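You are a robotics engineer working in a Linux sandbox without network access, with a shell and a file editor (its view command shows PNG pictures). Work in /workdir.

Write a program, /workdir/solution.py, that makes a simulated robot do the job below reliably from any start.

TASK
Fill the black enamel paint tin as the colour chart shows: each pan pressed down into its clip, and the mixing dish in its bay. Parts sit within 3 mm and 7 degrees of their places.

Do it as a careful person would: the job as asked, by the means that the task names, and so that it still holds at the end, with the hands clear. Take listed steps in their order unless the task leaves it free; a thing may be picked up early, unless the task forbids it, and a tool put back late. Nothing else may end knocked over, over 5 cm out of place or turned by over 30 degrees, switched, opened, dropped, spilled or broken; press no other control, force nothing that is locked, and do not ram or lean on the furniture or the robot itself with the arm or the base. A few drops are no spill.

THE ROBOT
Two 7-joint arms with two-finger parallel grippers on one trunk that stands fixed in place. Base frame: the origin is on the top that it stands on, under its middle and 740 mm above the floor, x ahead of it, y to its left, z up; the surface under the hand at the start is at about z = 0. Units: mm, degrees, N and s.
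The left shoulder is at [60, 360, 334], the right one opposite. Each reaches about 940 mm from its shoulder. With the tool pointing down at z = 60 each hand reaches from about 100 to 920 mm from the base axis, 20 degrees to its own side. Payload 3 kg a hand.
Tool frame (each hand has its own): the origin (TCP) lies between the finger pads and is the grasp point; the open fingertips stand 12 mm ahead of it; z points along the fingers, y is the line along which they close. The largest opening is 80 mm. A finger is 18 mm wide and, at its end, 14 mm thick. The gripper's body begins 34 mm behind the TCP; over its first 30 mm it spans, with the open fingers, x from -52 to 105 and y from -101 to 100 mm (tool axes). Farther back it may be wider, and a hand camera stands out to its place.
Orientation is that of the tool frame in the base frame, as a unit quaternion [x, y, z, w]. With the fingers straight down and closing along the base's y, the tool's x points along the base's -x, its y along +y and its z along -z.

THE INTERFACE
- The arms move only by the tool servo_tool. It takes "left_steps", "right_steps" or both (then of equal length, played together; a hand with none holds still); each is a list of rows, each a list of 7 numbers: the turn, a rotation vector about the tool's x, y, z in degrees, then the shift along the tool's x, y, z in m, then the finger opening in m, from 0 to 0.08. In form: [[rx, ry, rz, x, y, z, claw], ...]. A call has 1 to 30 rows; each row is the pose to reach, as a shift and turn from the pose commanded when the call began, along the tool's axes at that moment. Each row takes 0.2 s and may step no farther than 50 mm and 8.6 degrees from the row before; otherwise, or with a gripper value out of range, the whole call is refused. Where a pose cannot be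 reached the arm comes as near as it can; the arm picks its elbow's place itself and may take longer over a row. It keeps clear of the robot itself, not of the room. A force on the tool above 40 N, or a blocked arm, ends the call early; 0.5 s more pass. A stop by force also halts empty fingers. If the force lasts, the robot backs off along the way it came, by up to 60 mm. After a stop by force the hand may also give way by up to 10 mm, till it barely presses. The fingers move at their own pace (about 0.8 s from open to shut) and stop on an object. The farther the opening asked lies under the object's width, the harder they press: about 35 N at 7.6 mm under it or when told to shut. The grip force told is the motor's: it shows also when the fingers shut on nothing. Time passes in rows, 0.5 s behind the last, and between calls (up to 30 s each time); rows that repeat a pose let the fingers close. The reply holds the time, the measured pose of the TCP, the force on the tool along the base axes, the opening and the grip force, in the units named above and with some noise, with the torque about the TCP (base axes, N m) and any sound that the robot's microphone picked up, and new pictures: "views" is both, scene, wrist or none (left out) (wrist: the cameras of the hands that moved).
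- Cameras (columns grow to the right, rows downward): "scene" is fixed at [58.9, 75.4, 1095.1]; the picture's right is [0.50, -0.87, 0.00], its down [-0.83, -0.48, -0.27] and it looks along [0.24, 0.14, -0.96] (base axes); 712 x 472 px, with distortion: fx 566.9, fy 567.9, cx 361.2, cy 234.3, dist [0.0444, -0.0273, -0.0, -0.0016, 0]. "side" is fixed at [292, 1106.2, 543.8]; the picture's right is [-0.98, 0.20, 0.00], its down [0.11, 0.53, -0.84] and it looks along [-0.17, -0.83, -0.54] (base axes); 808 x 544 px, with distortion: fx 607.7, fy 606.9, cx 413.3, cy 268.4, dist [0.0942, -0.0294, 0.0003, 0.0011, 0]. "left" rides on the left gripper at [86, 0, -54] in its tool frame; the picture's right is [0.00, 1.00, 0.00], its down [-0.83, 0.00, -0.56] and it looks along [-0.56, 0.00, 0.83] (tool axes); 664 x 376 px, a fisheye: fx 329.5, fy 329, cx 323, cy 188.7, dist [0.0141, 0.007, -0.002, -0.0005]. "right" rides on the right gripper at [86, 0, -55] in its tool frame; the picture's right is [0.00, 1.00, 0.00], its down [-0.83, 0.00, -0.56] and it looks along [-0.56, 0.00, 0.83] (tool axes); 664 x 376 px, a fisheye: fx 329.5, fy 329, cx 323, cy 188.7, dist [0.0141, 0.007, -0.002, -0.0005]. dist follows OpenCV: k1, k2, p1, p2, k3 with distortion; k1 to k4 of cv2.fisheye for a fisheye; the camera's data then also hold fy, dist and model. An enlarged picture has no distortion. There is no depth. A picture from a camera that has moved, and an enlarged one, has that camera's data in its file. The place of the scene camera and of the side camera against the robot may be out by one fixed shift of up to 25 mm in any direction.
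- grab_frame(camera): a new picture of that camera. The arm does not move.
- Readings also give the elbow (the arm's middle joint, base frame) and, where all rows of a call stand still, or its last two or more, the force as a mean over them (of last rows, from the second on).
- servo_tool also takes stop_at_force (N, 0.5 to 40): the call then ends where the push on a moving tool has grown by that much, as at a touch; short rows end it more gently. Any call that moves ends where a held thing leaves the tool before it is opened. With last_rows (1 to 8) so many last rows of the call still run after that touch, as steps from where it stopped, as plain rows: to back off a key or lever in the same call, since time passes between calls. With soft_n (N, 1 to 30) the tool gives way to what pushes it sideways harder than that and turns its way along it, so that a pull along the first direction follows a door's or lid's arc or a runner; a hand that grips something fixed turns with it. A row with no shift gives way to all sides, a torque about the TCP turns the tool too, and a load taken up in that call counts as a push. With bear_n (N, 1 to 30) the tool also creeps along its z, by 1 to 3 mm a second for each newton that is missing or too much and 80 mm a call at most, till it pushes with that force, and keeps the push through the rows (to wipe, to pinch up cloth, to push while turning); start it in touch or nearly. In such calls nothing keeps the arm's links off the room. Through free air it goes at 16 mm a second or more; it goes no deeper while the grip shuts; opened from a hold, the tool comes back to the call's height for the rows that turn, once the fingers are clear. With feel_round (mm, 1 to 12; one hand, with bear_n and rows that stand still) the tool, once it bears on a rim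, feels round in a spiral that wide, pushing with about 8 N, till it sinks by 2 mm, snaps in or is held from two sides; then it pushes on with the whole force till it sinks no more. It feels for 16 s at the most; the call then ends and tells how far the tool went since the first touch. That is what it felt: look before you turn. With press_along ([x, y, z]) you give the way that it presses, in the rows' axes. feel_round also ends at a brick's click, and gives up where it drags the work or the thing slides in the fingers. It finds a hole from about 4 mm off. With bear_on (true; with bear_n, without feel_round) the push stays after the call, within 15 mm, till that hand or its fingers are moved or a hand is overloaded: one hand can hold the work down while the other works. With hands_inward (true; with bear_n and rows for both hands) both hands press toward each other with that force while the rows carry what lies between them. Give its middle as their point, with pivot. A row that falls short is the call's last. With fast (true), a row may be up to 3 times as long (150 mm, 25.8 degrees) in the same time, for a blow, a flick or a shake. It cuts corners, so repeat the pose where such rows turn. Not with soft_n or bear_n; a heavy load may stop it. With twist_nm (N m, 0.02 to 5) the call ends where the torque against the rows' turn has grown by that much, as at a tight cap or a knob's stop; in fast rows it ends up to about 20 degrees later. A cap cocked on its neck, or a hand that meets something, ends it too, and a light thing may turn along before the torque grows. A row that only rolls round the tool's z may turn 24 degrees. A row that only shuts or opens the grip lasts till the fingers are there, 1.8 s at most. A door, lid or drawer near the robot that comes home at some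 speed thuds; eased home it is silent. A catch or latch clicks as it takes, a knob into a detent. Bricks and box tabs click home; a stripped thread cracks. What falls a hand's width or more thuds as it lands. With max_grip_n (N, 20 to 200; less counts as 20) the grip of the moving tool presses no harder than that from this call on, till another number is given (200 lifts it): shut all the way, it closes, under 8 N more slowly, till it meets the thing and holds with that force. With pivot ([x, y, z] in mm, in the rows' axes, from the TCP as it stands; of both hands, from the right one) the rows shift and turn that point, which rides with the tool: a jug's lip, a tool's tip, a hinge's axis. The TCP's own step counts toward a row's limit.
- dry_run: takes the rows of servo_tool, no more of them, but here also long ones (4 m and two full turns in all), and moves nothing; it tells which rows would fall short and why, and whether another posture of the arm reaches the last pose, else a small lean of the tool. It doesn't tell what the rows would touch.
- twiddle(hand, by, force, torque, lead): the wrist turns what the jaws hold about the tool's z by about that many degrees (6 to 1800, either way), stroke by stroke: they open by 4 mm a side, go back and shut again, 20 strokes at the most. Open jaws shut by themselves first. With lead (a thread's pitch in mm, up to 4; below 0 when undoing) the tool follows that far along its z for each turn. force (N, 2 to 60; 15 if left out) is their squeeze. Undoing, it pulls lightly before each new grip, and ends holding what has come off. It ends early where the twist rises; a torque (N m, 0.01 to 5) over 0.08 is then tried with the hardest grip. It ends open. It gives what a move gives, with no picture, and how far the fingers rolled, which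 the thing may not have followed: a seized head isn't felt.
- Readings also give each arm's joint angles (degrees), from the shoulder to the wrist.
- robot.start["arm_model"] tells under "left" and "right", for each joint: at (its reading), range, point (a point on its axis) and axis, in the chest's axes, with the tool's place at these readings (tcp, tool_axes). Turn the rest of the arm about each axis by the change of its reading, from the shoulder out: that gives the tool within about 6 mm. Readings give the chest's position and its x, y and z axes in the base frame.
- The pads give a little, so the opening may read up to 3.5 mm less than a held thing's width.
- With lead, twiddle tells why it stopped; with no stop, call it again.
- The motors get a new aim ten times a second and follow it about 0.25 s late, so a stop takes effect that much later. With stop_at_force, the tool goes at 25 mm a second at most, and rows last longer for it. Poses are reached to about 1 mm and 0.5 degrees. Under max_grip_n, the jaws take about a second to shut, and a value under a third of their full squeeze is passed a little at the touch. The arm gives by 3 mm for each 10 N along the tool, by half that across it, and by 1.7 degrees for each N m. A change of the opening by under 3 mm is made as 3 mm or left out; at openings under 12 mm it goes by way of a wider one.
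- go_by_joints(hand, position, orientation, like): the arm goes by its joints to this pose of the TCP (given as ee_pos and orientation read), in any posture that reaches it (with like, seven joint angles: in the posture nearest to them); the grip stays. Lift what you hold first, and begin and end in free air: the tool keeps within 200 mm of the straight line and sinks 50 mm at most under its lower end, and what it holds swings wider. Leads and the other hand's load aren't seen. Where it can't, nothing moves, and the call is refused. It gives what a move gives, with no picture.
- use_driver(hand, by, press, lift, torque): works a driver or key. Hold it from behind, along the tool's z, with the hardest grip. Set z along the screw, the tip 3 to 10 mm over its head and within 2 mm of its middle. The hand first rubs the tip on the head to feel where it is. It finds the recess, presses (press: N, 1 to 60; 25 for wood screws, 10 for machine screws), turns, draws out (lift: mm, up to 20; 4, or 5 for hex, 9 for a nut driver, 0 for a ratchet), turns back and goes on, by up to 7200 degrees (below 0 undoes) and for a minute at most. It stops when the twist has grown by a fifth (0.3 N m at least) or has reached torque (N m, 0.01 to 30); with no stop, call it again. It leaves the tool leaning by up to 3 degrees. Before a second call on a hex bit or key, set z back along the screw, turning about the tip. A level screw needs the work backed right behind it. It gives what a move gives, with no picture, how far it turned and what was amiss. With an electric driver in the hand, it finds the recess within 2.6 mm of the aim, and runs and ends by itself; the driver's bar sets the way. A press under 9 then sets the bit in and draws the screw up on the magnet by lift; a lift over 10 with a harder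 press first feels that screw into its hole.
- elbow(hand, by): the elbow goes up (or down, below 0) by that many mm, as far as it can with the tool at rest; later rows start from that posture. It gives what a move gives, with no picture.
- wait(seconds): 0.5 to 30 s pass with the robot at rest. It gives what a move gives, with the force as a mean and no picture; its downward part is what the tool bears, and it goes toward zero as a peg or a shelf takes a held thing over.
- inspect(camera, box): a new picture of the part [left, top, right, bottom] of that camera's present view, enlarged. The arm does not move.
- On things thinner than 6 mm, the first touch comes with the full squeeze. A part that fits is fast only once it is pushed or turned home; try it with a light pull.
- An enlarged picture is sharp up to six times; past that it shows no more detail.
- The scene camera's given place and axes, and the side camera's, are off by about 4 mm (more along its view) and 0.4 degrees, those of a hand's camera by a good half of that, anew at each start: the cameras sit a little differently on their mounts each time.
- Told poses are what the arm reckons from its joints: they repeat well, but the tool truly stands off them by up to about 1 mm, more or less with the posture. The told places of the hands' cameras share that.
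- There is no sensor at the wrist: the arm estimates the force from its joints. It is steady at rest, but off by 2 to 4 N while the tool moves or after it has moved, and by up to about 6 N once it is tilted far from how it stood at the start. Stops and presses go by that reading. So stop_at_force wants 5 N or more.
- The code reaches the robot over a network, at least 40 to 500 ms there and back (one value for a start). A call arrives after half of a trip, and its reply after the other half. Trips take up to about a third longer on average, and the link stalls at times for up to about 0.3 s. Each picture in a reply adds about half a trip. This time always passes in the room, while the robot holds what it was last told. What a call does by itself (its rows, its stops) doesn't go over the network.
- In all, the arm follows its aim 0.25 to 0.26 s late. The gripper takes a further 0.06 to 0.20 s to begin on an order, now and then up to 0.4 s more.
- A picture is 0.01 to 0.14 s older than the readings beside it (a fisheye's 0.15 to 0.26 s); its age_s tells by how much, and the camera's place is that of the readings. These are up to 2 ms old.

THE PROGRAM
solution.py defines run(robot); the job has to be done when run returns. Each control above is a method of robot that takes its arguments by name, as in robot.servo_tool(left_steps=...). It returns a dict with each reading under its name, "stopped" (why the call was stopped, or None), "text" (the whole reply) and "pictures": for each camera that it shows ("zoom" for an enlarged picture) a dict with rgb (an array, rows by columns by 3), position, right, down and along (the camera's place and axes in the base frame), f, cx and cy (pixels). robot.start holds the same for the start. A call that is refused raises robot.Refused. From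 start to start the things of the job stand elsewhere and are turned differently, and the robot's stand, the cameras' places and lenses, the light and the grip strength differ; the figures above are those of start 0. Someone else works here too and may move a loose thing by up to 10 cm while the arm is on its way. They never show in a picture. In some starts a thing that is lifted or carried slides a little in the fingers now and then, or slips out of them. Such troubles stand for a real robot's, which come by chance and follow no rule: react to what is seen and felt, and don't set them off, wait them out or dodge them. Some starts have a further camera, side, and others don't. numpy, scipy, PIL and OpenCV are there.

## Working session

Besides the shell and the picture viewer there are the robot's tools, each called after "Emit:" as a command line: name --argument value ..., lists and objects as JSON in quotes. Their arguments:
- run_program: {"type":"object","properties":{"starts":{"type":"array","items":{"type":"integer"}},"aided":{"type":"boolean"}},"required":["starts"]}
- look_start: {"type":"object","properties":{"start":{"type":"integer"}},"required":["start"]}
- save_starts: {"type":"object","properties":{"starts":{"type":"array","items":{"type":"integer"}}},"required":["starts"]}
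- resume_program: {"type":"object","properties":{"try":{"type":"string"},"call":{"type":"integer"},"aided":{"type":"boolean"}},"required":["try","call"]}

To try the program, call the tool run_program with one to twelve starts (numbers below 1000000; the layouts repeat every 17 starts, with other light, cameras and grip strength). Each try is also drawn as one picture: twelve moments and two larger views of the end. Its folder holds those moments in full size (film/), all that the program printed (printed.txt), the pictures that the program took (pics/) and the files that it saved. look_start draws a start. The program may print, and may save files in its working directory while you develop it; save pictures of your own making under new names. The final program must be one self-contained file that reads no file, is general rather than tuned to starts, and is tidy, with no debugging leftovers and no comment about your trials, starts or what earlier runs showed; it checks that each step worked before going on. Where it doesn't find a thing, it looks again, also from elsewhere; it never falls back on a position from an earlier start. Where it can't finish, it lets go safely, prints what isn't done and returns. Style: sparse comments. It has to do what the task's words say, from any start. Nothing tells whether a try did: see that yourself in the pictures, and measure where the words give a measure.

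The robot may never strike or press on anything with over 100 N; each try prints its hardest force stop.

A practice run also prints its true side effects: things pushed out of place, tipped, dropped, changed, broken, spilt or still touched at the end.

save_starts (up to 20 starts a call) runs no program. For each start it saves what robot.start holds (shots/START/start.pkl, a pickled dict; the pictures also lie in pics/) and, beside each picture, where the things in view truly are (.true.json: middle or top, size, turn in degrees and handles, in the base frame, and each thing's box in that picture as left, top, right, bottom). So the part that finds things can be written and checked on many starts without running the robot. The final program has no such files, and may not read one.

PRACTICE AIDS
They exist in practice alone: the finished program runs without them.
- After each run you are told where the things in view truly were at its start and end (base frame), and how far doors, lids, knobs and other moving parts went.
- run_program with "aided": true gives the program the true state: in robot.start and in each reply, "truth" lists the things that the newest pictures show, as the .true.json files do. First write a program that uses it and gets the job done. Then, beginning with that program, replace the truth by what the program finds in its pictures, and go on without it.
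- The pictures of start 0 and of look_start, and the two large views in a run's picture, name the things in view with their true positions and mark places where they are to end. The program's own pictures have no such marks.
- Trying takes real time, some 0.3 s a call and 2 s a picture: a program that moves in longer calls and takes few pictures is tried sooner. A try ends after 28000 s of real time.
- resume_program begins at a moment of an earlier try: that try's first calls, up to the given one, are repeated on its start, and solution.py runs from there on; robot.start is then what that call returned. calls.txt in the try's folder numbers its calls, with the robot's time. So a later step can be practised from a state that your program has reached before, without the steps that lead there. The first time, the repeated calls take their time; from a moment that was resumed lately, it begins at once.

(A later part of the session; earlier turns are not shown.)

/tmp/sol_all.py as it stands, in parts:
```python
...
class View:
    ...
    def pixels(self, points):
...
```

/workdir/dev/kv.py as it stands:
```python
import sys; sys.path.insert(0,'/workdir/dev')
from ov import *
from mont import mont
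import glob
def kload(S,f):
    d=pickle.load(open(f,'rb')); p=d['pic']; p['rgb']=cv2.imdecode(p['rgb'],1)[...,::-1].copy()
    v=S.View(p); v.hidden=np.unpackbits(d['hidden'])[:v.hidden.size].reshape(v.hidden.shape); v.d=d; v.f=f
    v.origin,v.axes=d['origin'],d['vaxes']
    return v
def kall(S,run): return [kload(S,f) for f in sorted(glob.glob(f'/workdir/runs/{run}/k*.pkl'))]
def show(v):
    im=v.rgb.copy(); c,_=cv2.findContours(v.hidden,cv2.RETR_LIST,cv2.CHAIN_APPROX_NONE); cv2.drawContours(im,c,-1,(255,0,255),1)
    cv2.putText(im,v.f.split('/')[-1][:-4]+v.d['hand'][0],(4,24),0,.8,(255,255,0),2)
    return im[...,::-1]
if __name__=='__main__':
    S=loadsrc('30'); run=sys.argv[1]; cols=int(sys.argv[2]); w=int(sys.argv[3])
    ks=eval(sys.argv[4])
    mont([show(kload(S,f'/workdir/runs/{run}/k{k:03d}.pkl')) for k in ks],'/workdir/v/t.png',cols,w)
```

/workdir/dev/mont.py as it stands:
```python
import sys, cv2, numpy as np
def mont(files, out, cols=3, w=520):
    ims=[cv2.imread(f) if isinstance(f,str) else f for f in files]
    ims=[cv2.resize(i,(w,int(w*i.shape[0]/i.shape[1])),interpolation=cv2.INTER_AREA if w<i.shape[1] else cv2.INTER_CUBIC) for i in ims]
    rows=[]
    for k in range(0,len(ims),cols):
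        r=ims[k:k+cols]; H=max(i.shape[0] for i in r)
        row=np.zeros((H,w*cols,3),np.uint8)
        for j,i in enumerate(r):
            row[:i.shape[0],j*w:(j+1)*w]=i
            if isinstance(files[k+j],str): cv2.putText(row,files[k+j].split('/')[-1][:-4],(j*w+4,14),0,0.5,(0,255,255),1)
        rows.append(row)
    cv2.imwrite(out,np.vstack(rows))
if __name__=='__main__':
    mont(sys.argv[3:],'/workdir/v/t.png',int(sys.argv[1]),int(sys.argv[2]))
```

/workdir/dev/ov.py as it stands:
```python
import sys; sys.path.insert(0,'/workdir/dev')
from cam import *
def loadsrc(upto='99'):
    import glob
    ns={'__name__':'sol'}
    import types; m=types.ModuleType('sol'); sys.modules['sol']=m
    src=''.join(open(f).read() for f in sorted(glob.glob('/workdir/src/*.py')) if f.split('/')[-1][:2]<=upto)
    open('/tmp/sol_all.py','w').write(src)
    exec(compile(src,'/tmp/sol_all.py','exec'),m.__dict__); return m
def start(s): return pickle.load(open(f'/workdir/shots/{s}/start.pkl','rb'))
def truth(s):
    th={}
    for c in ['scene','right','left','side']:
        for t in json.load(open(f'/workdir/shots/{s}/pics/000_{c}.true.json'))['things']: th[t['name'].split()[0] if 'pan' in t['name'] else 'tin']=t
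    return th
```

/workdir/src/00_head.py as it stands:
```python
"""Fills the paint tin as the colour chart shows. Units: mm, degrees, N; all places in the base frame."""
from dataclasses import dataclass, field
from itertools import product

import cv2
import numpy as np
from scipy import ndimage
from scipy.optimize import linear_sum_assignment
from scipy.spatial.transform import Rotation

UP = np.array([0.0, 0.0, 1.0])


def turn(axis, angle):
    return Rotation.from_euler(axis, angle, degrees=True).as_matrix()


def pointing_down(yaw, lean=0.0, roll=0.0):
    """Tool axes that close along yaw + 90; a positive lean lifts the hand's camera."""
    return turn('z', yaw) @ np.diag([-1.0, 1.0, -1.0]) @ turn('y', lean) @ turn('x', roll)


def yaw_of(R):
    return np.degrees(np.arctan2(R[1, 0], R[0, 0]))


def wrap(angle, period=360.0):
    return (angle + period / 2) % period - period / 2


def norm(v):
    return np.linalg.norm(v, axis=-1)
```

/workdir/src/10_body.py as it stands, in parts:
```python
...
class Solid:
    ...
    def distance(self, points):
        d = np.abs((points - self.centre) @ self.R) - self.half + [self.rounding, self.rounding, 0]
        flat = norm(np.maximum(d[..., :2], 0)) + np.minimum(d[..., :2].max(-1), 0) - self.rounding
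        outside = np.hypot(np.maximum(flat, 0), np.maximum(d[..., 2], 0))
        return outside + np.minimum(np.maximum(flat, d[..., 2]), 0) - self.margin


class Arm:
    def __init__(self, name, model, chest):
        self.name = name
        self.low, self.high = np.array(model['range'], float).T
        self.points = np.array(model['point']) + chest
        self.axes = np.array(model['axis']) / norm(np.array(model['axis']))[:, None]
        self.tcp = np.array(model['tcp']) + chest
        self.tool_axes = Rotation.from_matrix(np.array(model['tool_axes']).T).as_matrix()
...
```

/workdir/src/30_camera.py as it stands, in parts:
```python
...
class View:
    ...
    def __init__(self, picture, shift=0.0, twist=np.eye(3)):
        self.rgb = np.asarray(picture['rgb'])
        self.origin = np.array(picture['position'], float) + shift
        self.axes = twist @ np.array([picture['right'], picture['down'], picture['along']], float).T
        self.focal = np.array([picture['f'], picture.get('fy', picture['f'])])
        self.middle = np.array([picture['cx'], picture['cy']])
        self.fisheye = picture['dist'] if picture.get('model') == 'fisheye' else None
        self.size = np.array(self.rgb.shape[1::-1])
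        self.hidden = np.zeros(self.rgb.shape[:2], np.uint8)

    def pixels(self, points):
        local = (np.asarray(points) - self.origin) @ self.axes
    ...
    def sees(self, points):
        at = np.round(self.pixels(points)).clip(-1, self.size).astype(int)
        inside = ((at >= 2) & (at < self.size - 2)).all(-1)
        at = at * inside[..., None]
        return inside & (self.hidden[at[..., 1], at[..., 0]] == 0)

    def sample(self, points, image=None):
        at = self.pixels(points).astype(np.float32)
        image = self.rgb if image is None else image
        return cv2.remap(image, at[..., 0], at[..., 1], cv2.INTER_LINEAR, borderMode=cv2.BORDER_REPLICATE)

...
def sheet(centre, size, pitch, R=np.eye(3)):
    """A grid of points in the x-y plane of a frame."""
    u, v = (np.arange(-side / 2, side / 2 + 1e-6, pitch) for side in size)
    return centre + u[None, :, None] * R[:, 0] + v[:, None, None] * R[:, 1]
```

Emit:
run_program --starts '[0]'

```text
start 0: the program ran to its end; ended at 70 s after 35 calls; force stops 0; side effects: none; picture: runs/010_start0/film.png
truly, at the start (base frame, mm): black enamel paint tin middle [301.0, 264.0, 11.0], turned -97.0 degrees; lemon watercolour pan middle [371.0, 437.0, 6.0], turned -129.0 degrees; orange watercolour pan middle [387.0, 541.0, 6.0], turned 117.0 degrees; scarlet watercolour pan middle [348.0, 63.0, 12.0], turned -91.0 degrees; rose watercolour pan middle [382.0, 592.0, 6.0], turned -86.0 degrees; violet watercolour pan middle [226.0, -80.0, 12.0], turned -26.0 degrees; cobalt watercolour pan middle [174.0, -173.0, 6.0], turned -64.0 degrees; sky watercolour pan middle [448.0, 95.0, 6.0], turned -129.0 degrees; teal watercolour pan middle [108.0, 605.0, 6.0], turned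 -154.0 degrees; lime watercolour pan middle [236.0, 562.0, 12.0], turned -33.0 degrees; forest watercolour pan middle [537.0, -60.0, 6.0], turned -81.0 degrees; ochre watercolour pan middle [258.0, 679.0, 6.0], turned 36.0 degrees; sienna watercolour pan middle [422.0, 441.0, 6.0], turned -78.0 degrees; maroon watercolour pan middle [83.0, -21.0, 6.0], turned -144.0 degrees; grey watercolour pan middle [229.0, 507.0, 12.0], turned -160.0 degrees; black watercolour pan middle [270.0, -196.0, 6.0], turned -174.0 degrees
truly, at the end (base frame, mm): black enamel paint tin middle [301.0, 264.0, 11.0], turned -97.0 degrees; lemon watercolour pan middle [371.0, 437.0, 6.0], turned -129.0 degrees; orange watercolour pan middle [387.0, 541.0, 6.0], turned 117.0 degrees; scarlet watercolour pan middle [348.0, 63.0, 12.0], turned -91.0 degrees; rose watercolour pan middle [382.0, 592.0, 6.0], turned -86.0 degrees; violet watercolour pan middle [226.0, -80.0, 12.0], turned -26.0 degrees; cobalt watercolour pan middle [174.0, -173.0, 6.0], turned -64.0 degrees; sky watercolour pan middle [448.0, 95.0, 6.0], turned -129.0 degrees; teal watercolour pan middle [108.0, 605.0, 6.0], turned -154.0 degrees; lime watercolour pan middle [236.0, 562.0, 12.0], turned -33.0 degrees; forest watercolour pan middle [537.0, -60.0, 6.0], turned -81.0 degrees; ochre watercolour pan middle [258.0, 679.0, 6.0], turned 36.0 degrees; sienna watercolour pan middle [422.0, 441.0, 6.0], turned -78.0 degrees; maroon watercolour pan middle [83.0, -21.0, 6.0], turned -144.0 degrees; grey watercolour pan middle [229.0, 507.0, 12.0], turned -160.0 degrees; black watercolour pan middle [270.0, -196.0, 6.0], turned -174.0 degrees
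```

```bash
cd /workdir && python3 dev/kv.py 010_start0 3 620 "[1,5,7,9,10,12]"
```

```text
(no output)
```

View /workdir/v/t.png

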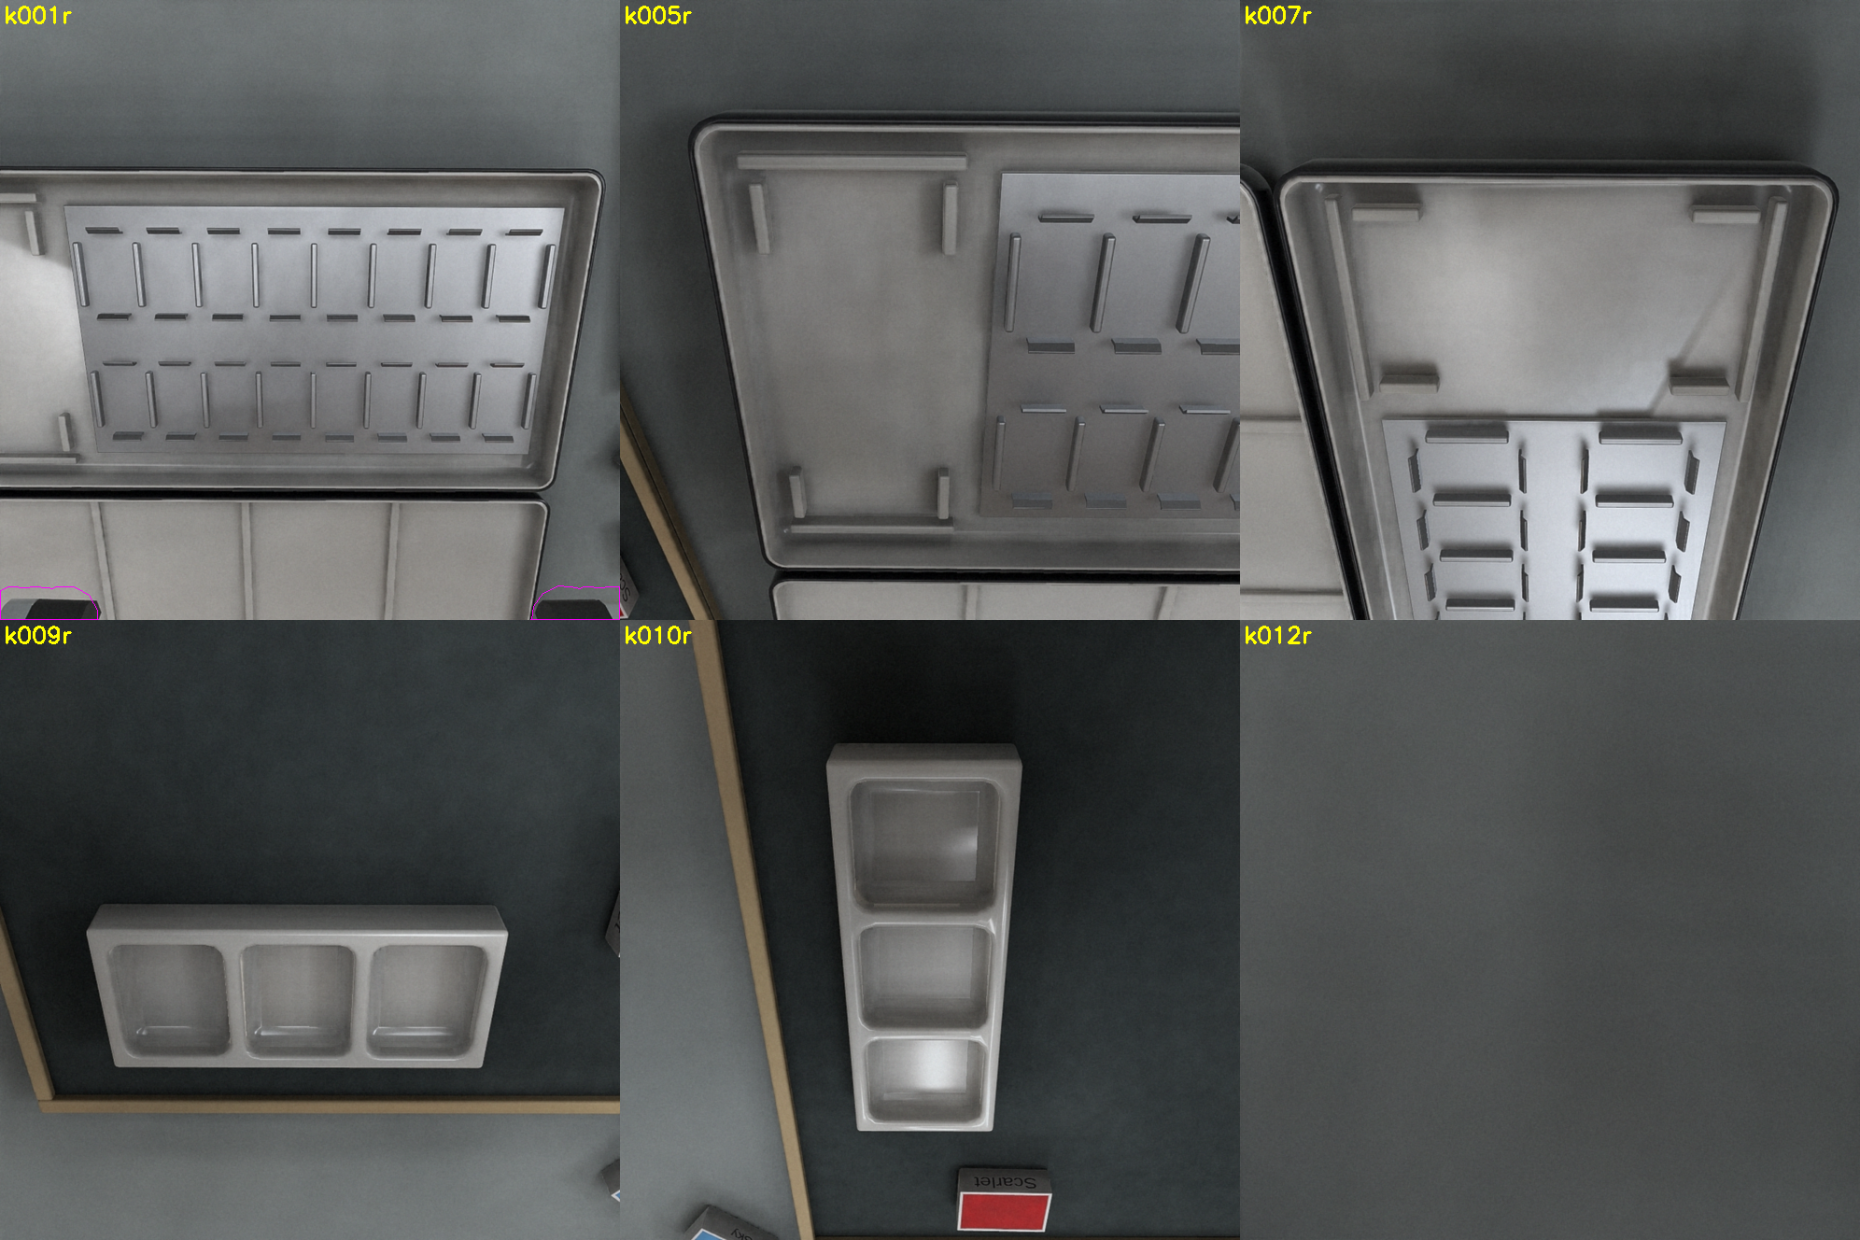

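```bash
cd /workdir && cat > src/35_shape.py <<'E'
# ---------------------------------------------------------------- finding shapes by their edges

@dataclass
class Pose:
    centre: np.ndarray
    R: np.ndarray

    def __call__(self, points):
        return self.centre + np.asarray(points, float) @ self.R.T

    def local(self, points):
        return (points - self.centre) @ self.R


def outline(centre, size, sign=0, facing=0, sides='xy', trim=0.0):
    """Edges of a level rectangle. Sign 1 is brighter inside; facing 1 shows only from outside, -1 from inside."""
    edges = []
    for axis, side in product(map('xy'.index, sides), (-1, 1)):
        across, along = side * np.eye(3)[axis], np.eye(3)[1 - axis]
        edges.append((centre + across * size[axis] / 2, along * (size[1 - axis] - 2 * trim), across, sign, facing))
    return edges


class Shape:
    def __init__(self, edges, piece=15.0):
        pieces = [(middle + span * ((k + 0.5) / count - 0.5), span / count, *rest) for middle, span, *rest in edges
                  for count in [int(np.ceil(norm(span) / piece))] for k in range(count)]
        self.middle, self.span, self.across, self.sign, self.facing = map(np.array, zip(*pieces))

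    def search(self, view, centre, size, pitch, yaws, least, tolerance=1.0):
        """Level poses where the picture's edges run like the shape's, with their scores."""
        ground = sheet(centre, (size, size), pitch)
        sharp = max(pitch * view.focal[0] / norm(view.origin - centre) / 2.5, 0.3)
        image = view.sample(ground, cv2.GaussianBlur(view.rgb.astype(np.float32), (0, 0), sharp))
        slope = (cv2.Scharr(image, -1, 1, 0) + 1j * cv2.Scharr(image, -1, 0, 1)) / (32 * view.level)
        tensor = (slope ** 2).mean(2) * view.sees(ground)
        tensor = ndimage.gaussian_filter(tensor / (np.abs(tensor) + 0.025 ** 2), tolerance / pitch)
        side = fft.next_fast_len(len(ground) + int(norm(self.middle[:, :2]).max() / pitch) + 2)
        spectrum = fft.fft2(tensor.astype(np.complex64), (side, side))
        top = self.facing == 0
        points = (self.middle[top] + np.linspace(-0.45, 0.45, 10)[:, None, None] * self.span[top]) @ [1, 1j, 0]
        weight = np.tile((self.across[top] @ [1, 1j, 0]) ** 2 * norm(self.span[top]), (10, 1))
        best, angle = np.zeros(tensor.shape), np.zeros(tensor.shape)
        for yaw in yaws:
            spin = np.exp(1j * np.radians(yaw))
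            at = points * spin / pitch
            kernel = np.zeros((side, side), np.complex64)
            np.add.at(kernel, (np.round(at.imag).astype(int), np.round(at.real).astype(int)), weight * spin ** 2)
            score = fft.ifft2(spectrum * fft.fft2(kernel).conj()).real[:len(best), :len(best)] / np.abs(weight).sum()
            angle[score > best] = yaw
            best = np.maximum(best, score)
        peaks = np.argwhere((best > least) & (best == ndimage.maximum_filter(best, int(12 / pitch) + 1)))
        found = [(best[i, j], Pose(ground[i, j] * [1, 1, 0], turn('z', angle[i, j]))) for i, j in peaks]
        return sorted(found, key=lambda peak: -peak[0])

    def responses(self, view, pose, offsets, covers):
        """How strong each visible piece's edge is at offsets across it."""
        middle, span, across = pose(self.middle), self.span @ pose.R.T, self.across @ pose.R.T
        sight = middle - view.origin
        normal = np.cross(span, sight)
        gain = (normal * across).sum(1)
        seen = view.sees(middle + span / 2) & view.sees(middle - span / 2) & (np.abs(gain) > 0.2 * norm(normal))
        seen &= self.facing * (sight * across).sum(1) <= -0.1 * norm(sight) * np.abs(self.facing)
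        for solid, share in product(covers, (-0.4, 0.4)):
            seen &= ~solid.blocks(view.origin, middle + share * span)
        if not seen.any():
            return None
        grid = (middle[seen, None, None] + np.linspace(-0.47, 0.47, 16)[:, None, None] * span[seen, None, None]
                + offsets[:, None] * across[seen, None, None])
        profile = view.sample(grid.reshape(-1, len(offsets), 3)).reshape(*grid.shape).mean(1)
        step = offsets[1] - offsets[0]
        blur = max(0.8 * np.median(norm(sight[seen])) / view.focal[0], 0.12, 0.6 * step)
        slope = ndimage.gaussian_filter1d(profile, blur / step, 1, order=1) * blur / step / view.level
        sign = self.sign[seen, None]
        strength = np.sqrt((slope ** 2).mean(2)) * (sign * slope.mean(2) <= 0)
        return strength / (strength + 0.04), middle[seen], normal[seen] / gain[seen, None], seen

    def fit(self, views, pose, shifts, turns, covers=(), finest=0.2):
        """Moves the pose within the given shifts (vectors) and turns (rotation vectors) to where the edges are."""
        twists = np.array([[*shift, 0, 0, 0] for shift in shifts] + [[0, 0, 0, *np.radians(t)] for t in turns], float)
        steps = np.array(list(product(np.linspace(-1, 1, 9 if len(twists) < 5 else 5), repeat=len(twists))))
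        while True:
            spread = norm(twists[:, :3]).max()
            offsets = np.linspace(-1, 1, 97) * (2.5 * spread + 1)
            found = [r for view in views if (r := self.responses(view, pose, offsets, covers))]
            if not found:
                return pose, np.zeros(0)
            strength, middle, normal, _ = map(np.concatenate, zip(*found))
            strength = ndimage.maximum_filter1d(strength, 1 + 2 * int(spread / 6 / (offsets[1] - offsets[0])), 1)
            moved = steps @ twists @ np.c_[normal, np.cross(middle - pose.centre, normal)].T
            at = np.clip((moved - offsets[0]) / (offsets[1] - offsets[0]), 0, len(offsets) - 1.001)
            rows, index = np.arange(len(middle)), at.astype(int)
            met = strength[rows, index] * (index + 1 - at) + strength[rows, index + 1] * (at - index)
            best = np.argmax(met.mean(1) - 0.003 * (steps ** 2).sum(1) * min(spread, 1))
            twist = steps[best] @ twists
            pose = Pose(pose.centre + twist[:3], Rotation.from_rotvec(twist[3:]).as_matrix() @ pose.R)
            if spread <= finest:
                return pose, met[best]
            twists = twists * 0.4

    def settle(self, views, pose, shift, yaw, height=0.0, covers=(), finest=0.2):
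        shifts = [pose.R[:, 0] * shift, np.cross(UP, pose.R[:, 0]) * shift] + [UP * height] * (height > 0)
        return self.fit(views, pose, shifts, [UP * yaw], covers, finest)


E
python3 - <<'E'
s=open('/workdir/src/00_head.py').read()
s=s.replace("from scipy import ndimage","from scipy import fft, ndimage")
open('/workdir/src/00_head.py','w').write(s)
s=open('/workdir/src/30_camera.py').read()
s=s.replace("        self.hidden = np.zeros(self.rgb.shape[:2], np.uint8)\n","        self.hidden = np.zeros(self.rgb.shape[:2], np.uint8)\n        self.level = max(np.percentile(self.rgb[::4, ::4], 85), 60.0)\n")
open('/workdir/src/30_camera.py','w').write(s)
s=open('/workdir/src/10_body.py').read()
s=s.replace('''- self.margin


class Arm''','''- self.margin

    def blocks(self, eye, points):
        """Whether the box stands between the eye and each point."""
        start, way = (eye - self.centre) @ self.R, (points - eye) @ self.R + 1e-9
        one, other = (-self.half - start) / way, (self.half - start) / way
        return np.minimum(one, other).max(-1).clip(0) < np.maximum(one, other).min(-1).clip(max=1)


class Arm''')
open('/workdir/src/10_body.py','w').write(s)
E
cat > /tmp/a.py <<'E'
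import sys; sys.path.insert(0,'dev')
from kv import *
S=loadsrc('35'); o=S.outline
vs=kall(S,'010_start0')
E=o([-29.5,0,8],(185,98))+o([0,0,21],(260,120),1,trim=8)
for i in range(9):
    for v in (-25.3,25.3): E+=o([-117.7+22.15*i,v,11.5],(2,24),sides='x')
sh=S.Shape(E)
p0=S.Pose(np.array([301,264,0.]),S.turn('z',-97))
ps=[]
for v in vs[:8]:
    p,m=sh.settle([v],p0,4,1.5,3); ps.append(p); print(p.centre.round(2),S.yaw_of(p.R).round(2),m.mean().round(2),len(m), p.local(v.origin).round())
pickle.dump([(p.centre,p.R) for p in ps],open('/tmp/ps.pkl','wb'))
def R(k,c,z,w,h,res):
    P=S.sheet(ps[k]([*c,z]),(w,h),1/res,ps[k].R)[::-1]; im=vs[k].sample(P).astype(float); im=np.clip(im/np.percentile(im,99)*255,0,255).astype(np.uint8); return grid(im,w,h,res,5)[...,::-1]
cv2.imwrite('v/t.png',np.hstack([R(k,(80,0),11,120,140,7.5) for k in (4,7)]))
E
python3 /tmp/a.py
```

```text
[ 3.0197e+02  2.6442e+02 -2.0000e-02] -97.42 0.66 147 [-28. -40. 237.]
[301.22 262.74  -0.65] -97.47 0.66 147 [-33.  39. 238.]
[300.49 263.63  -0.57] -97.26 0.69 145 [  8.   1. 238.]
[302.59 263.58  -0.54] -97.38 0.63 149 [-69.  -3. 237.]
[301.95 263.86  -1.5 ] -97.32 0.54 65 [ 81. -76. 176.]
[300.66 262.9   -1.06] -97.44 0.64 65 [ 78.  77. 175.]
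[ 3.0106e+02  2.6449e+02 -1.9000e-01] -97.31 0.71 72 [155.   1. 175.]
[301.69 263.01  -0.84] -97.33 0.6 61 [  4.  -1. 175.]
```

View /workdir/v/t.png

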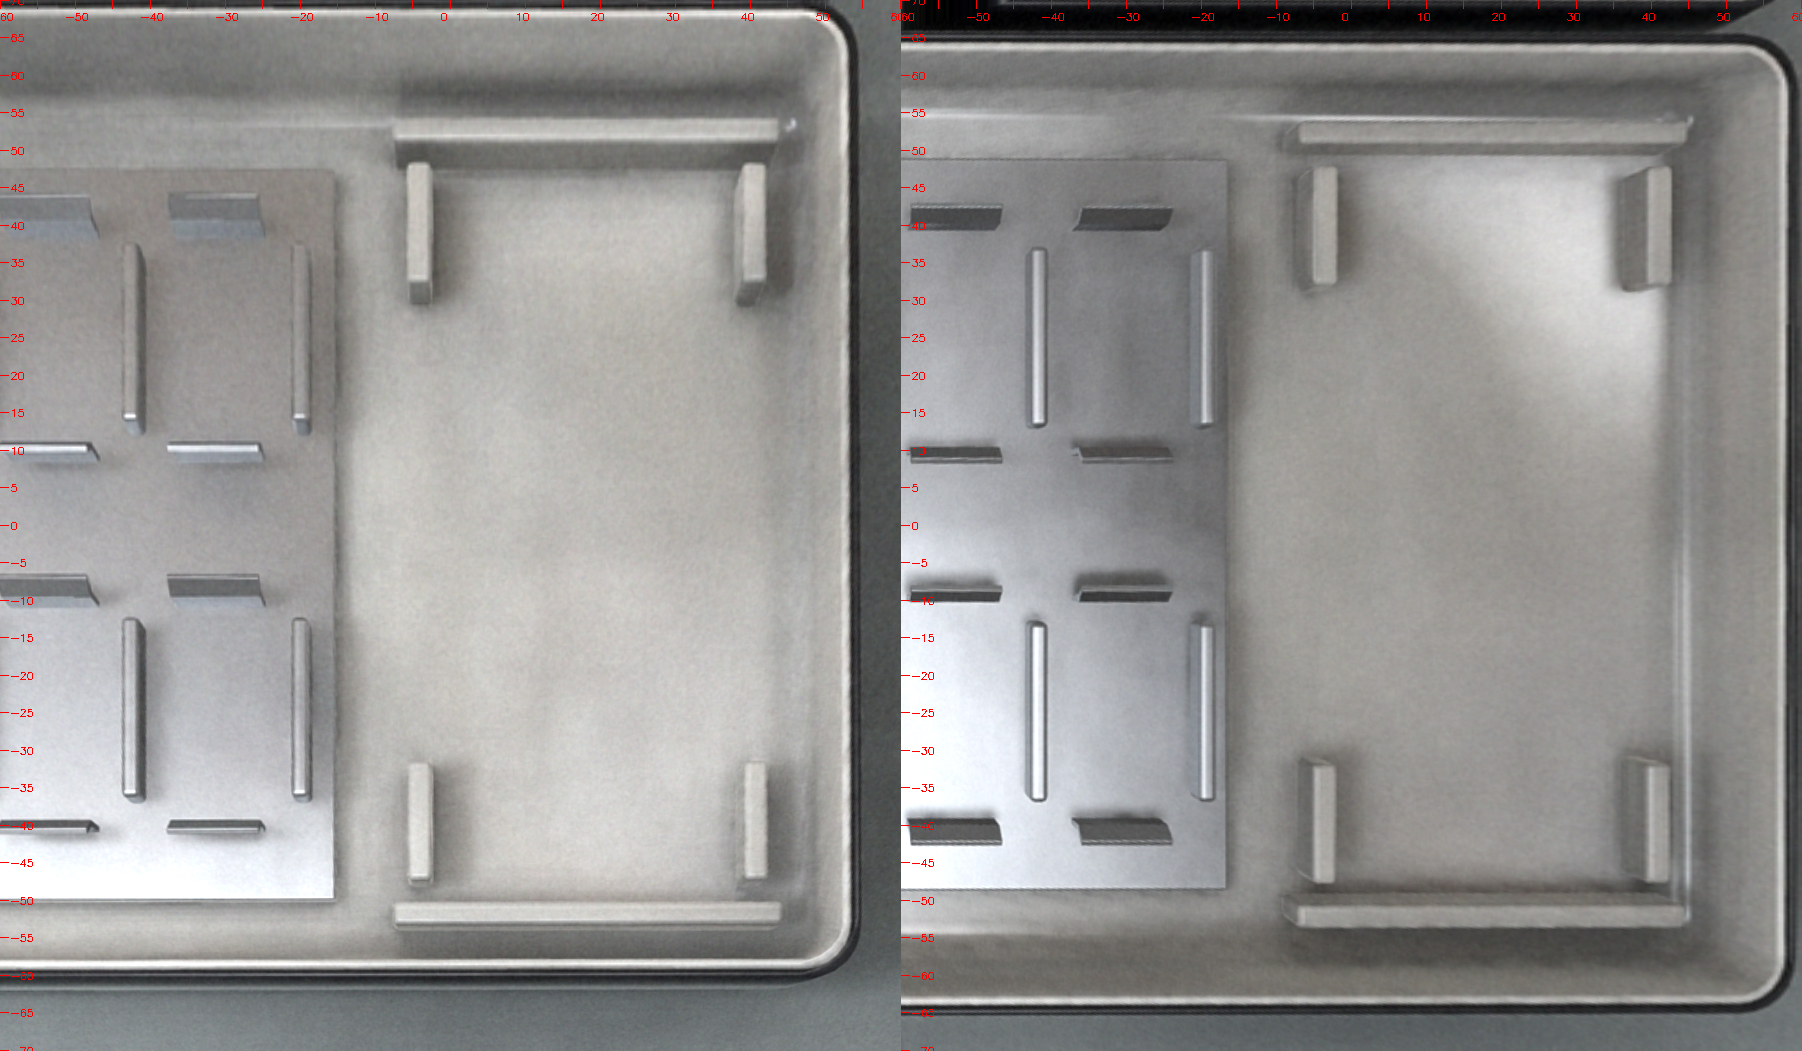

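```bash
cd /workdir && cat > dev/sect.py <<'E'
import sys; sys.path.insert(0,'/workdir/dev')
from kv import *
from scipy import ndimage
def section(S,vs,ps,origins,axis,length,half,zr,res=20):
    """edge evidence in the plane across `axis`; origins: list of (u,v)"""
    a=np.eye(3)[axis]; e=np.eye(3)[1-axis]
    t=np.arange(-half,half,1/res); zs=np.arange(zr[1],zr[0],-1/res); acc=np.zeros((len(zs),len(t),3)); cols=[(1,0,0),(0,1,0),(0,0,1),(1,1,0),(1,0,1),(0,1,1),(1,.5,0),(0,.5,1)]
    n=0
    for k,(v,p) in enumerate(zip(vs,ps)):
        C=p.local(v.origin); zm=np.mean(zr)
        for o in origins:
            o=np.array([*o[:2],zm]); tt=np.arange(-half-15,half+15,1/res)
            G=p(o+np.linspace(-length/2,length/2,20)[:,None,None]*e+tt[:,None]*a)
            if not v.sees(G[:,len(tt)//2-40:len(tt)//2+40]).all(): continue
            pr=v.sample(G).astype(float).mean((0,2)); g=np.abs(ndimage.gaussian_filter1d(pr,.2*res,order=1))*.2*res/v.level; g=g/(g+.04)
            c=(C-o)@a; T=c+(t[None]-c)*(C[2]-zm)/(C[2]-zs[:,None])
            acc+=np.interp(T,tt,g)[...,None]; n+=1
    im=np.ascontiguousarray((np.clip(acc/acc.max(),0,1)**2*255).astype(np.uint8))
    for x in range(-int(half),int(half)+1):
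        X=int((x+half)*res); cv2.line(im,(X,0),(X,6),(0,0,255)); 
        if x%2==0: cv2.putText(im,str(x),(X-6,18),0,.4,(0,255,255))
    for z in range(int(zr[0])+1,int(zr[1])):
        Y=int((zr[1]-z)*res); cv2.line(im,(0,Y),(6,Y),(0,0,255))
        if z%2==0: cv2.putText(im,str(z),(8,Y+4),0,.4,(0,255,255))
    return im
E
cat > /tmp/a.py <<'E'
import sys; sys.path.insert(0,'dev')
from sect import *
S=loadsrc('35'); o=S.outline
vs=kall(S,'010_start0')[:8]
E=o([-29.2,0,8],(185,97.5))
for i in range(9):
    for v in (-25,25): E+=o([-117.7+22.2*i,v,11.5],(1.7,24),sides='x')
for i in range(8):
    for v in (-25,25): E+=o([-106.6+22.2*i,v,8],(12,30),sides='y',facing=-1)
sh=S.Shape(E)
p0=S.Pose(np.array([301.4,263.6,-.5]),S.turn('z',-97.35))
ps=[]
for v in vs:
    p,m=sh.settle([v],p0,2,.5,2,finest=.1); ps.append(p); print(p.centre.round(2),S.yaw_of(p.R).round(2),m.mean().round(2),len(m))
pickle.dump([(p.centre,p.R) for p in ps],open('/tmp/ps.pkl','wb'))
D=[(-117.7+22.2*i,v) for i in range(9) for v in (-25,25)]
T=lambda v:[(-106.6+22.2*i,v) for i in range(8)]
a=[section(S,vs,ps,D,0,16,7,(4,24)),section(S,vs,ps,[(-127,v) for v in(-30,0,30)],0,16,9,(4,24)),section(S,vs,ps,[(63,0)],0,10,5,(4,24)),section(S,vs,ps,[(76,40),(76,-40)],0,12,6,(4,24)),section(S,vs,ps,[(126,40),(126,-40)],0,12,10,(4,24))]
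b=[section(S,vs,ps,T(-42),1,8,8,(4,24)),section(S,vs,ps,T(0),1,8,13,(4,24)),section(S,vs,ps,T(42),1,8,8,(4,24)),section(S,vs,ps,[(u,56) for u in(85,100,110)],1,12,9,(4,24)),section(S,vs,ps,[(u,-56) for u in(85,100,110)],1,12,9,(4,24))]
a,b=np.hstack(a),np.hstack(b); a=np.pad(a,((0,0),(0,b.shape[1]-a.shape[1]),(0,0)))
cv2.imwrite('v/t.png',np.vstack([a,b]))
E
python3 /tmp/a.py
```

```text
[302.08 265.21   1.99] -97.31 0.62 128
[301.72 263.76   0.8 ] -97.45 0.68 128
[300.63 264.3    1.29] -97.28 0.7 128
[302.63 264.4    1.12] -97.44 0.65 128
[300.76 263.21   1.56] -97.28 0.5 46
[301.83 262.08   1.09] -97.35 0.58 48
[301.17 264.27   0.54] -97.38 0.66 55
[301.79 262.65   1.22] -97.41 0.58 43
```

View /workdir/v/t.png

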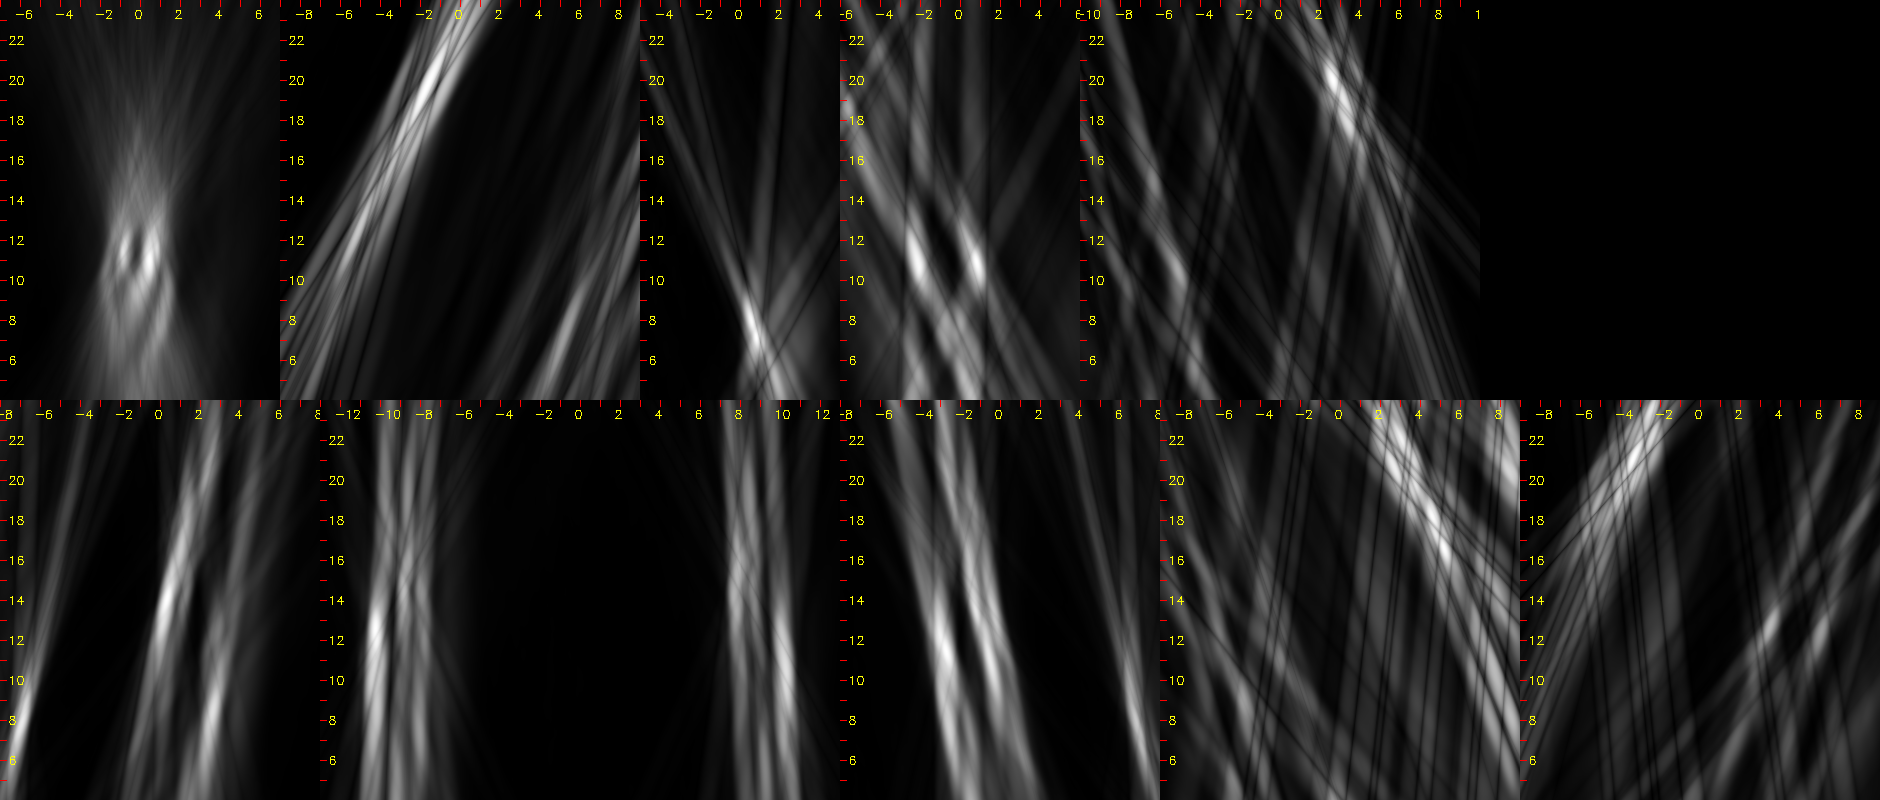

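```bash
cd /workdir && cat > /tmp/b.py <<'E'
import sys; sys.path.insert(0,'dev')
from sect import *
from scipy.optimize import least_squares
from scipy.spatial.transform import Rotation
S=loadsrc('35'); o=S.outline
vs=kall(S,'010_start0')[:8]
par=dict(pu=-29.2,pl=185.6,pw=97.6,ru=0.,rl=258,rw=119.5,rz=20.,dw=1.4,dz=11.7,bu=98.,gw=44.6,gz=11.3,gt=2.8,ev=104.,row=25.,tz=14.5,tv=34.)
def model(P):
    G={}
    G['plate']=o([P['pu'],0,8],(P['pl'],P['pw']),trim=2)
    G['rim']=o([P['ru'],0,P['rz']],(P['rl'],P['rw']),1,trim=10)
    G['div']=[e for i in range(9) for v in (-1,1) for e in o([-117.7+22.2*i,v*25,P['dz']],(P['dw'],20),sides='x')]
    G['guide']=[e for u in(-1,1) for v in(-1,1) for e in o([P['bu']+u*P['gw']/2,40*v,P['gz']],(P['gt'],12),1,sides='x')]+[e for v in(-1,1) for e in o([P['bu'],v*P['ev']/2,P['gz']],(45,P['gt']),1,sides='y')]
    G['tab']=[e for i in range(8) for v in (-1,1) for e in o([-106.6+22.2*i,v*P['row'],P['tz']],(8,P['tv']),sides='y')]
    return G
keys=list(par); x=np.r_[[par[k] for k in keys],np.zeros(6),np.zeros(4*8)]
p0=S.Pose(np.array([301.4,263.6,0]),S.turn('z',-97.37))
def unpack(x):
    P=dict(zip(keys,x)); he=x[len(keys):len(keys)+6]; d=x[len(keys)+6:].reshape(8,4); out=[]
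    for v,dd in zip(vs,d):
        A=v.d['axes']; v.origin=v.d['origin']+A@he[:3]; v.axes=A@Rotation.from_rotvec(he[3:],degrees=True).as_matrix()@A.T@v.d['vaxes']
        out.append(S.Pose(p0.centre+dd[:3],S.turn('z',dd[3])@p0.R))
    return P,he,d,out
def shape(P,use): G=model(P); return S.Shape(sum([G[k] for k in use],[]),24),np.concatenate([[k]*len(S.Shape(G[k],24).sign) for k in use])
for it,(use,rng) in enumerate([(['plate','rim'],2.5),(['plate','rim'],1.5),(['plate','rim','guide'],1.2),(['plate','rim','guide'],.8),(['plate','rim','guide','div'],.6),(['plate','rim','guide','div','tab'],.6),(['plate','rim','guide','div','tab'],.5),(['plate','rim','guide','div','tab'],.5)]):
    P,he,d,ps=unpack(x); sh,lab=shape(P,use); obs=[]
    for v,p in zip(vs,ps):
        off=np.linspace(-4,4,201); st,mid,nor,seen=sh.responses(v,p,off,()); st=st*(np.abs(off)<=rng); k=st.argmax(1); w=st.max(1)*(np.abs(off[k])<rng-.05)
        Q=mid+off[k,None]*(sh.across@p.R.T)[seen]; obs.append((seen,v.pixels(Q),w,lab[seen]))
    def res(x,detail=False):
        P,he,d,ps=unpack(x); sh,_=shape(P,use); r=[]
        for v,p,(seen,px,w,l) in zip(vs,ps,obs):
            a=v.pixels(p(sh.middle[seen])); b=v.pixels(p(sh.middle[seen]+sh.span[seen]))-a; b/=S.norm(b)[:,None]; e=px-a
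            r.append((e[:,0]*b[:,1]-e[:,1]*b[:,0])*200/v.focal[0]*(w>.25))
        if detail: return r
        dm=d-d.mean(0)
        return np.concatenate(r+[(dm*[.5,.5,.5,3]).ravel(),he*[.02,.02,.02,.3,.3,.3],(x[:len(keys)]-[par[k] for k in keys])*.01,[d[:,2].mean()*.02]])
    x=least_squares(res,x,loss='soft_l1',f_scale=.15,diff_step=None,max_nfev=12).x
    r=np.concatenate(res(x,True)); L=np.concatenate([ob[3] for ob in obs]); print({k:round(float(r[(L==k)&(r!=0)].std()),2) for k in use})
P,he,d,ps=unpack(x); print({k:round(float(v),2) for k,v in P.items()},he.round(2)); print(d.round(2))
pickle.dump((he,[(p.centre,p.R) for p in ps]),open('/tmp/ps.pkl','wb'))
D=[(-117.7+22.2*i,v) for i in range(9) for v in (-25,25)]
T=lambda v:[(-106.6+22.2*i,v) for i in range(8)]
a=[section(S,vs,ps,D,0,16,7,(4,24)),section(S,vs,ps,[(-127,v) for v in(-30,0,30)],0,16,9,(4,24)),section(S,vs,ps,[(63,0)],0,10,5,(4,24)),section(S,vs,ps,[(76,40),(76,-40)],0,12,6,(4,24)),section(S,vs,ps,[(126,40),(126,-40)],0,12,10,(4,24))]
b=[section(S,vs,ps,T(-42),1,8,8,(4,24)),section(S,vs,ps,T(0),1,8,13,(4,24)),section(S,vs,ps,T(42),1,8,8,(4,24)),section(S,vs,ps,[(u,56) for u in(85,100,110)],1,12,9,(4,24)),section(S,vs,ps,[(u,-56) for u in(85,100,110)],1,12,9,(4,24))]
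a,b=np.hstack(a),np.hstack(b); a=np.pad(a,((0,0),(0,b.shape[1]-a.shape[1]),(0,0)))
cv2.imwrite('v/t.png',np.vstack([a,b]))
E
time python3 /tmp/b.py
```

```text
Traceback (most recent call last):
  File "/tmp/b.py", line 38, in <module>
    x=least_squares(res,x,loss='soft_l1',f_scale=.15,diff_step=None,max_nfev=12).x
      ~~~~~~~~~~~~~^^^^^^^^^^^^^^^^^^^^^^^^^^^^^^^^^^^^^^^^^^^^^^^^^^^^^^^^^^^^^
  File "/tmp/b.py", line 33, in res
    a=v.pixels(p(sh.middle[seen])); b=v.pixels(p(sh.middle[seen]+sh.span[seen]))-a; b/=S.norm(b)[:,None]; e=px-a
                 ~~~~~~~~~^^^^^^
IndexError: boolean index did not match indexed array along axis 0; size of axis is 70 but size of corresponding boolean axis is 54

real	0m0.706s
user	0m0.869s
sys	0m0.085s
```

View /workdir/v/t.png

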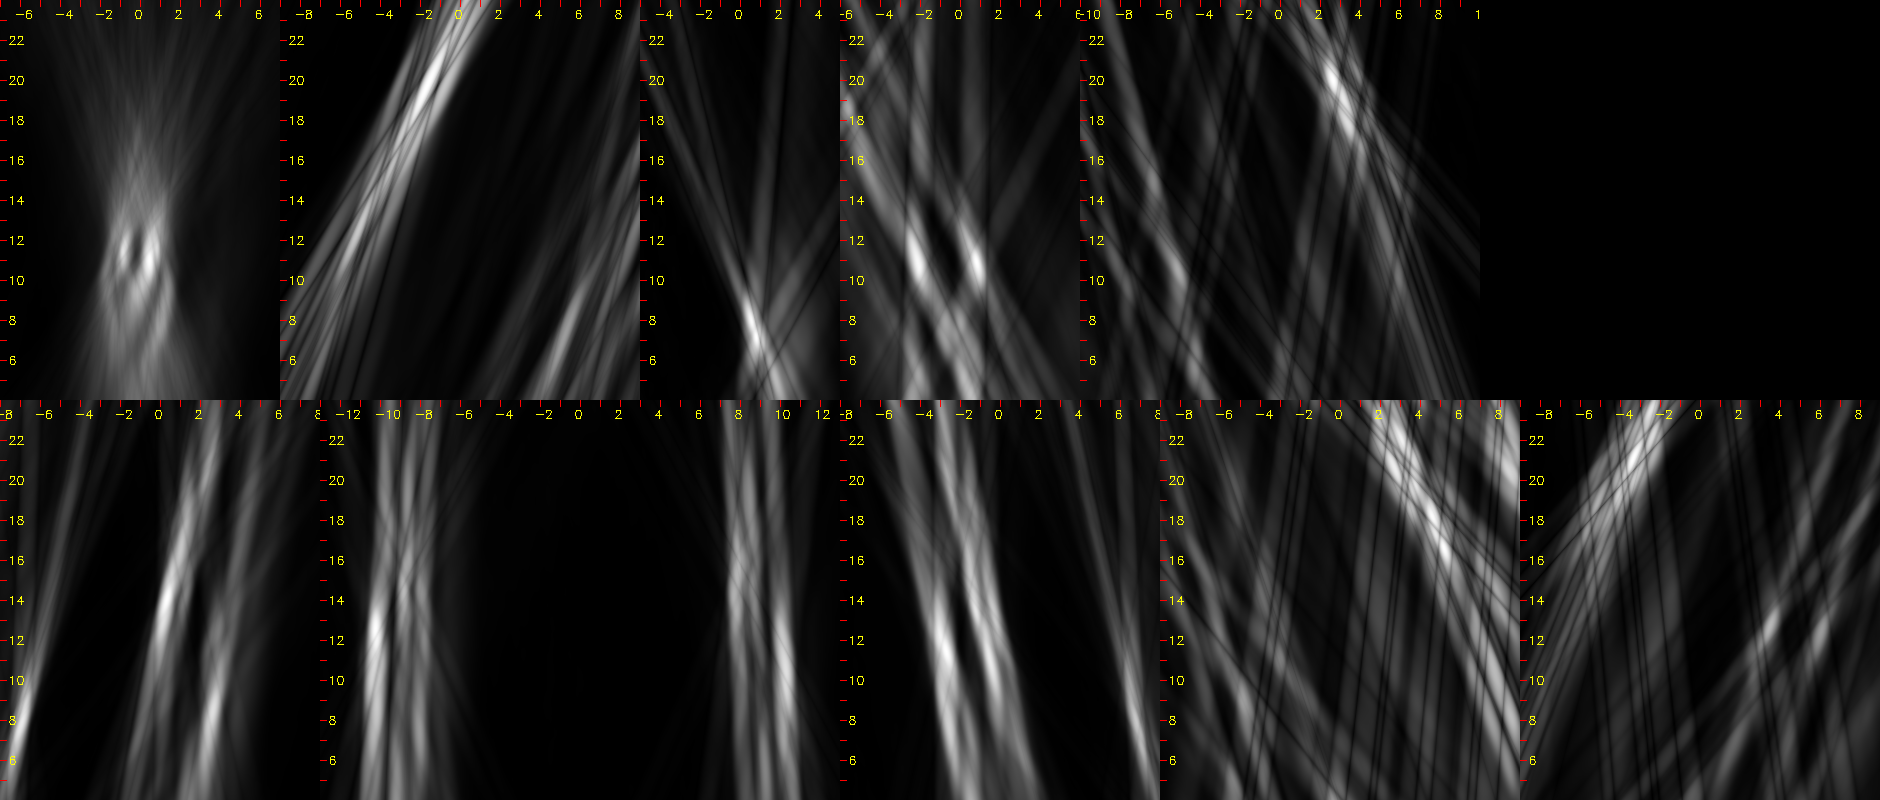

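```bash
cd /workdir && python3 - <<'E'
s=open('/tmp/b.py').read()
s=s.replace("def shape(P,use): G=model(P); return S.Shape(sum([G[k] for k in use],[]),24),np.concatenate([[k]*len(S.Shape(G[k],24).sign) for k in use])",
"""def split(E,n): return [(m+sp*((k+.5)/n-.5),sp/n,*r) for m,sp,*r in E for k in range(n)]
def shape(P,use):
    G=model(P); G={k:split(G[k],8 if k in('plate','rim') else 1) for k in use}
    return S.Shape(sum([G[k] for k in use],[]),1000),np.concatenate([[k]*len(G[k]) for k in use])""")
s=s.replace("for k in keys])*.01","for k in keys])*(.3 if it<4 else .03)")
open('/tmp/b.py','w').write(s)
E
time python3 /tmp/b.py
```

```text
{'plate': 0.92, 'rim': 0.08}
{'plate': 0.38, 'rim': 0.06}
{'plate': 0.18, 'rim': 0.06, 'guide': 0.2}
{'plate': 0.16, 'rim': 0.06, 'guide': 0.2}
{'plate': 0.15, 'rim': 0.06, 'guide': 0.18, 'div': 0.21}
{'plate': 0.14, 'rim': 0.06, 'guide': 0.17, 'div': 0.22, 'tab': 0.11}
{'plate': 0.12, 'rim': 0.06, 'guide': 0.15, 'div': 0.2, 'tab': 0.09}
{'plate': 0.12, 'rim': 0.06, 'guide': 0.15, 'div': 0.21, 'tab': 0.09}
{'pu': -29.33, 'pl': 186.98, 'pw': 98.78, 'ru': 0.16, 'rl': 259.65, 'rw': 120.53, 'rz': 20.72, 'dw': 1.21, 'dz': 12.16, 'bu': 98.13, 'gw': 44.44, 'gz': 11.89, 'gt': 2.74, 'ev': 103.99, 'row': 25.01, 'tz': 13.89, 'tv': 34.13} [ 1.83  0.3   0.11  0.24 -0.34  0.16]
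[[ 0.33  0.64 -0.31 -0.1 ]
 [ 0.22  0.68 -0.8  -0.17]
 [-0.01  0.47 -0.58  0.02]
 [ 0.28  0.54 -0.58 -0.16]
 [-0.07 -0.3  -0.83 -0.08]
 [ 0.06 -0.14 -0.76 -0.16]
 [ 0.45  0.18 -0.59 -0.11]
 [ 0.15  0.08 -0.53 -0.15]]
real	0m9.220s
user	0m14.312s
sys	0m0.204s
```

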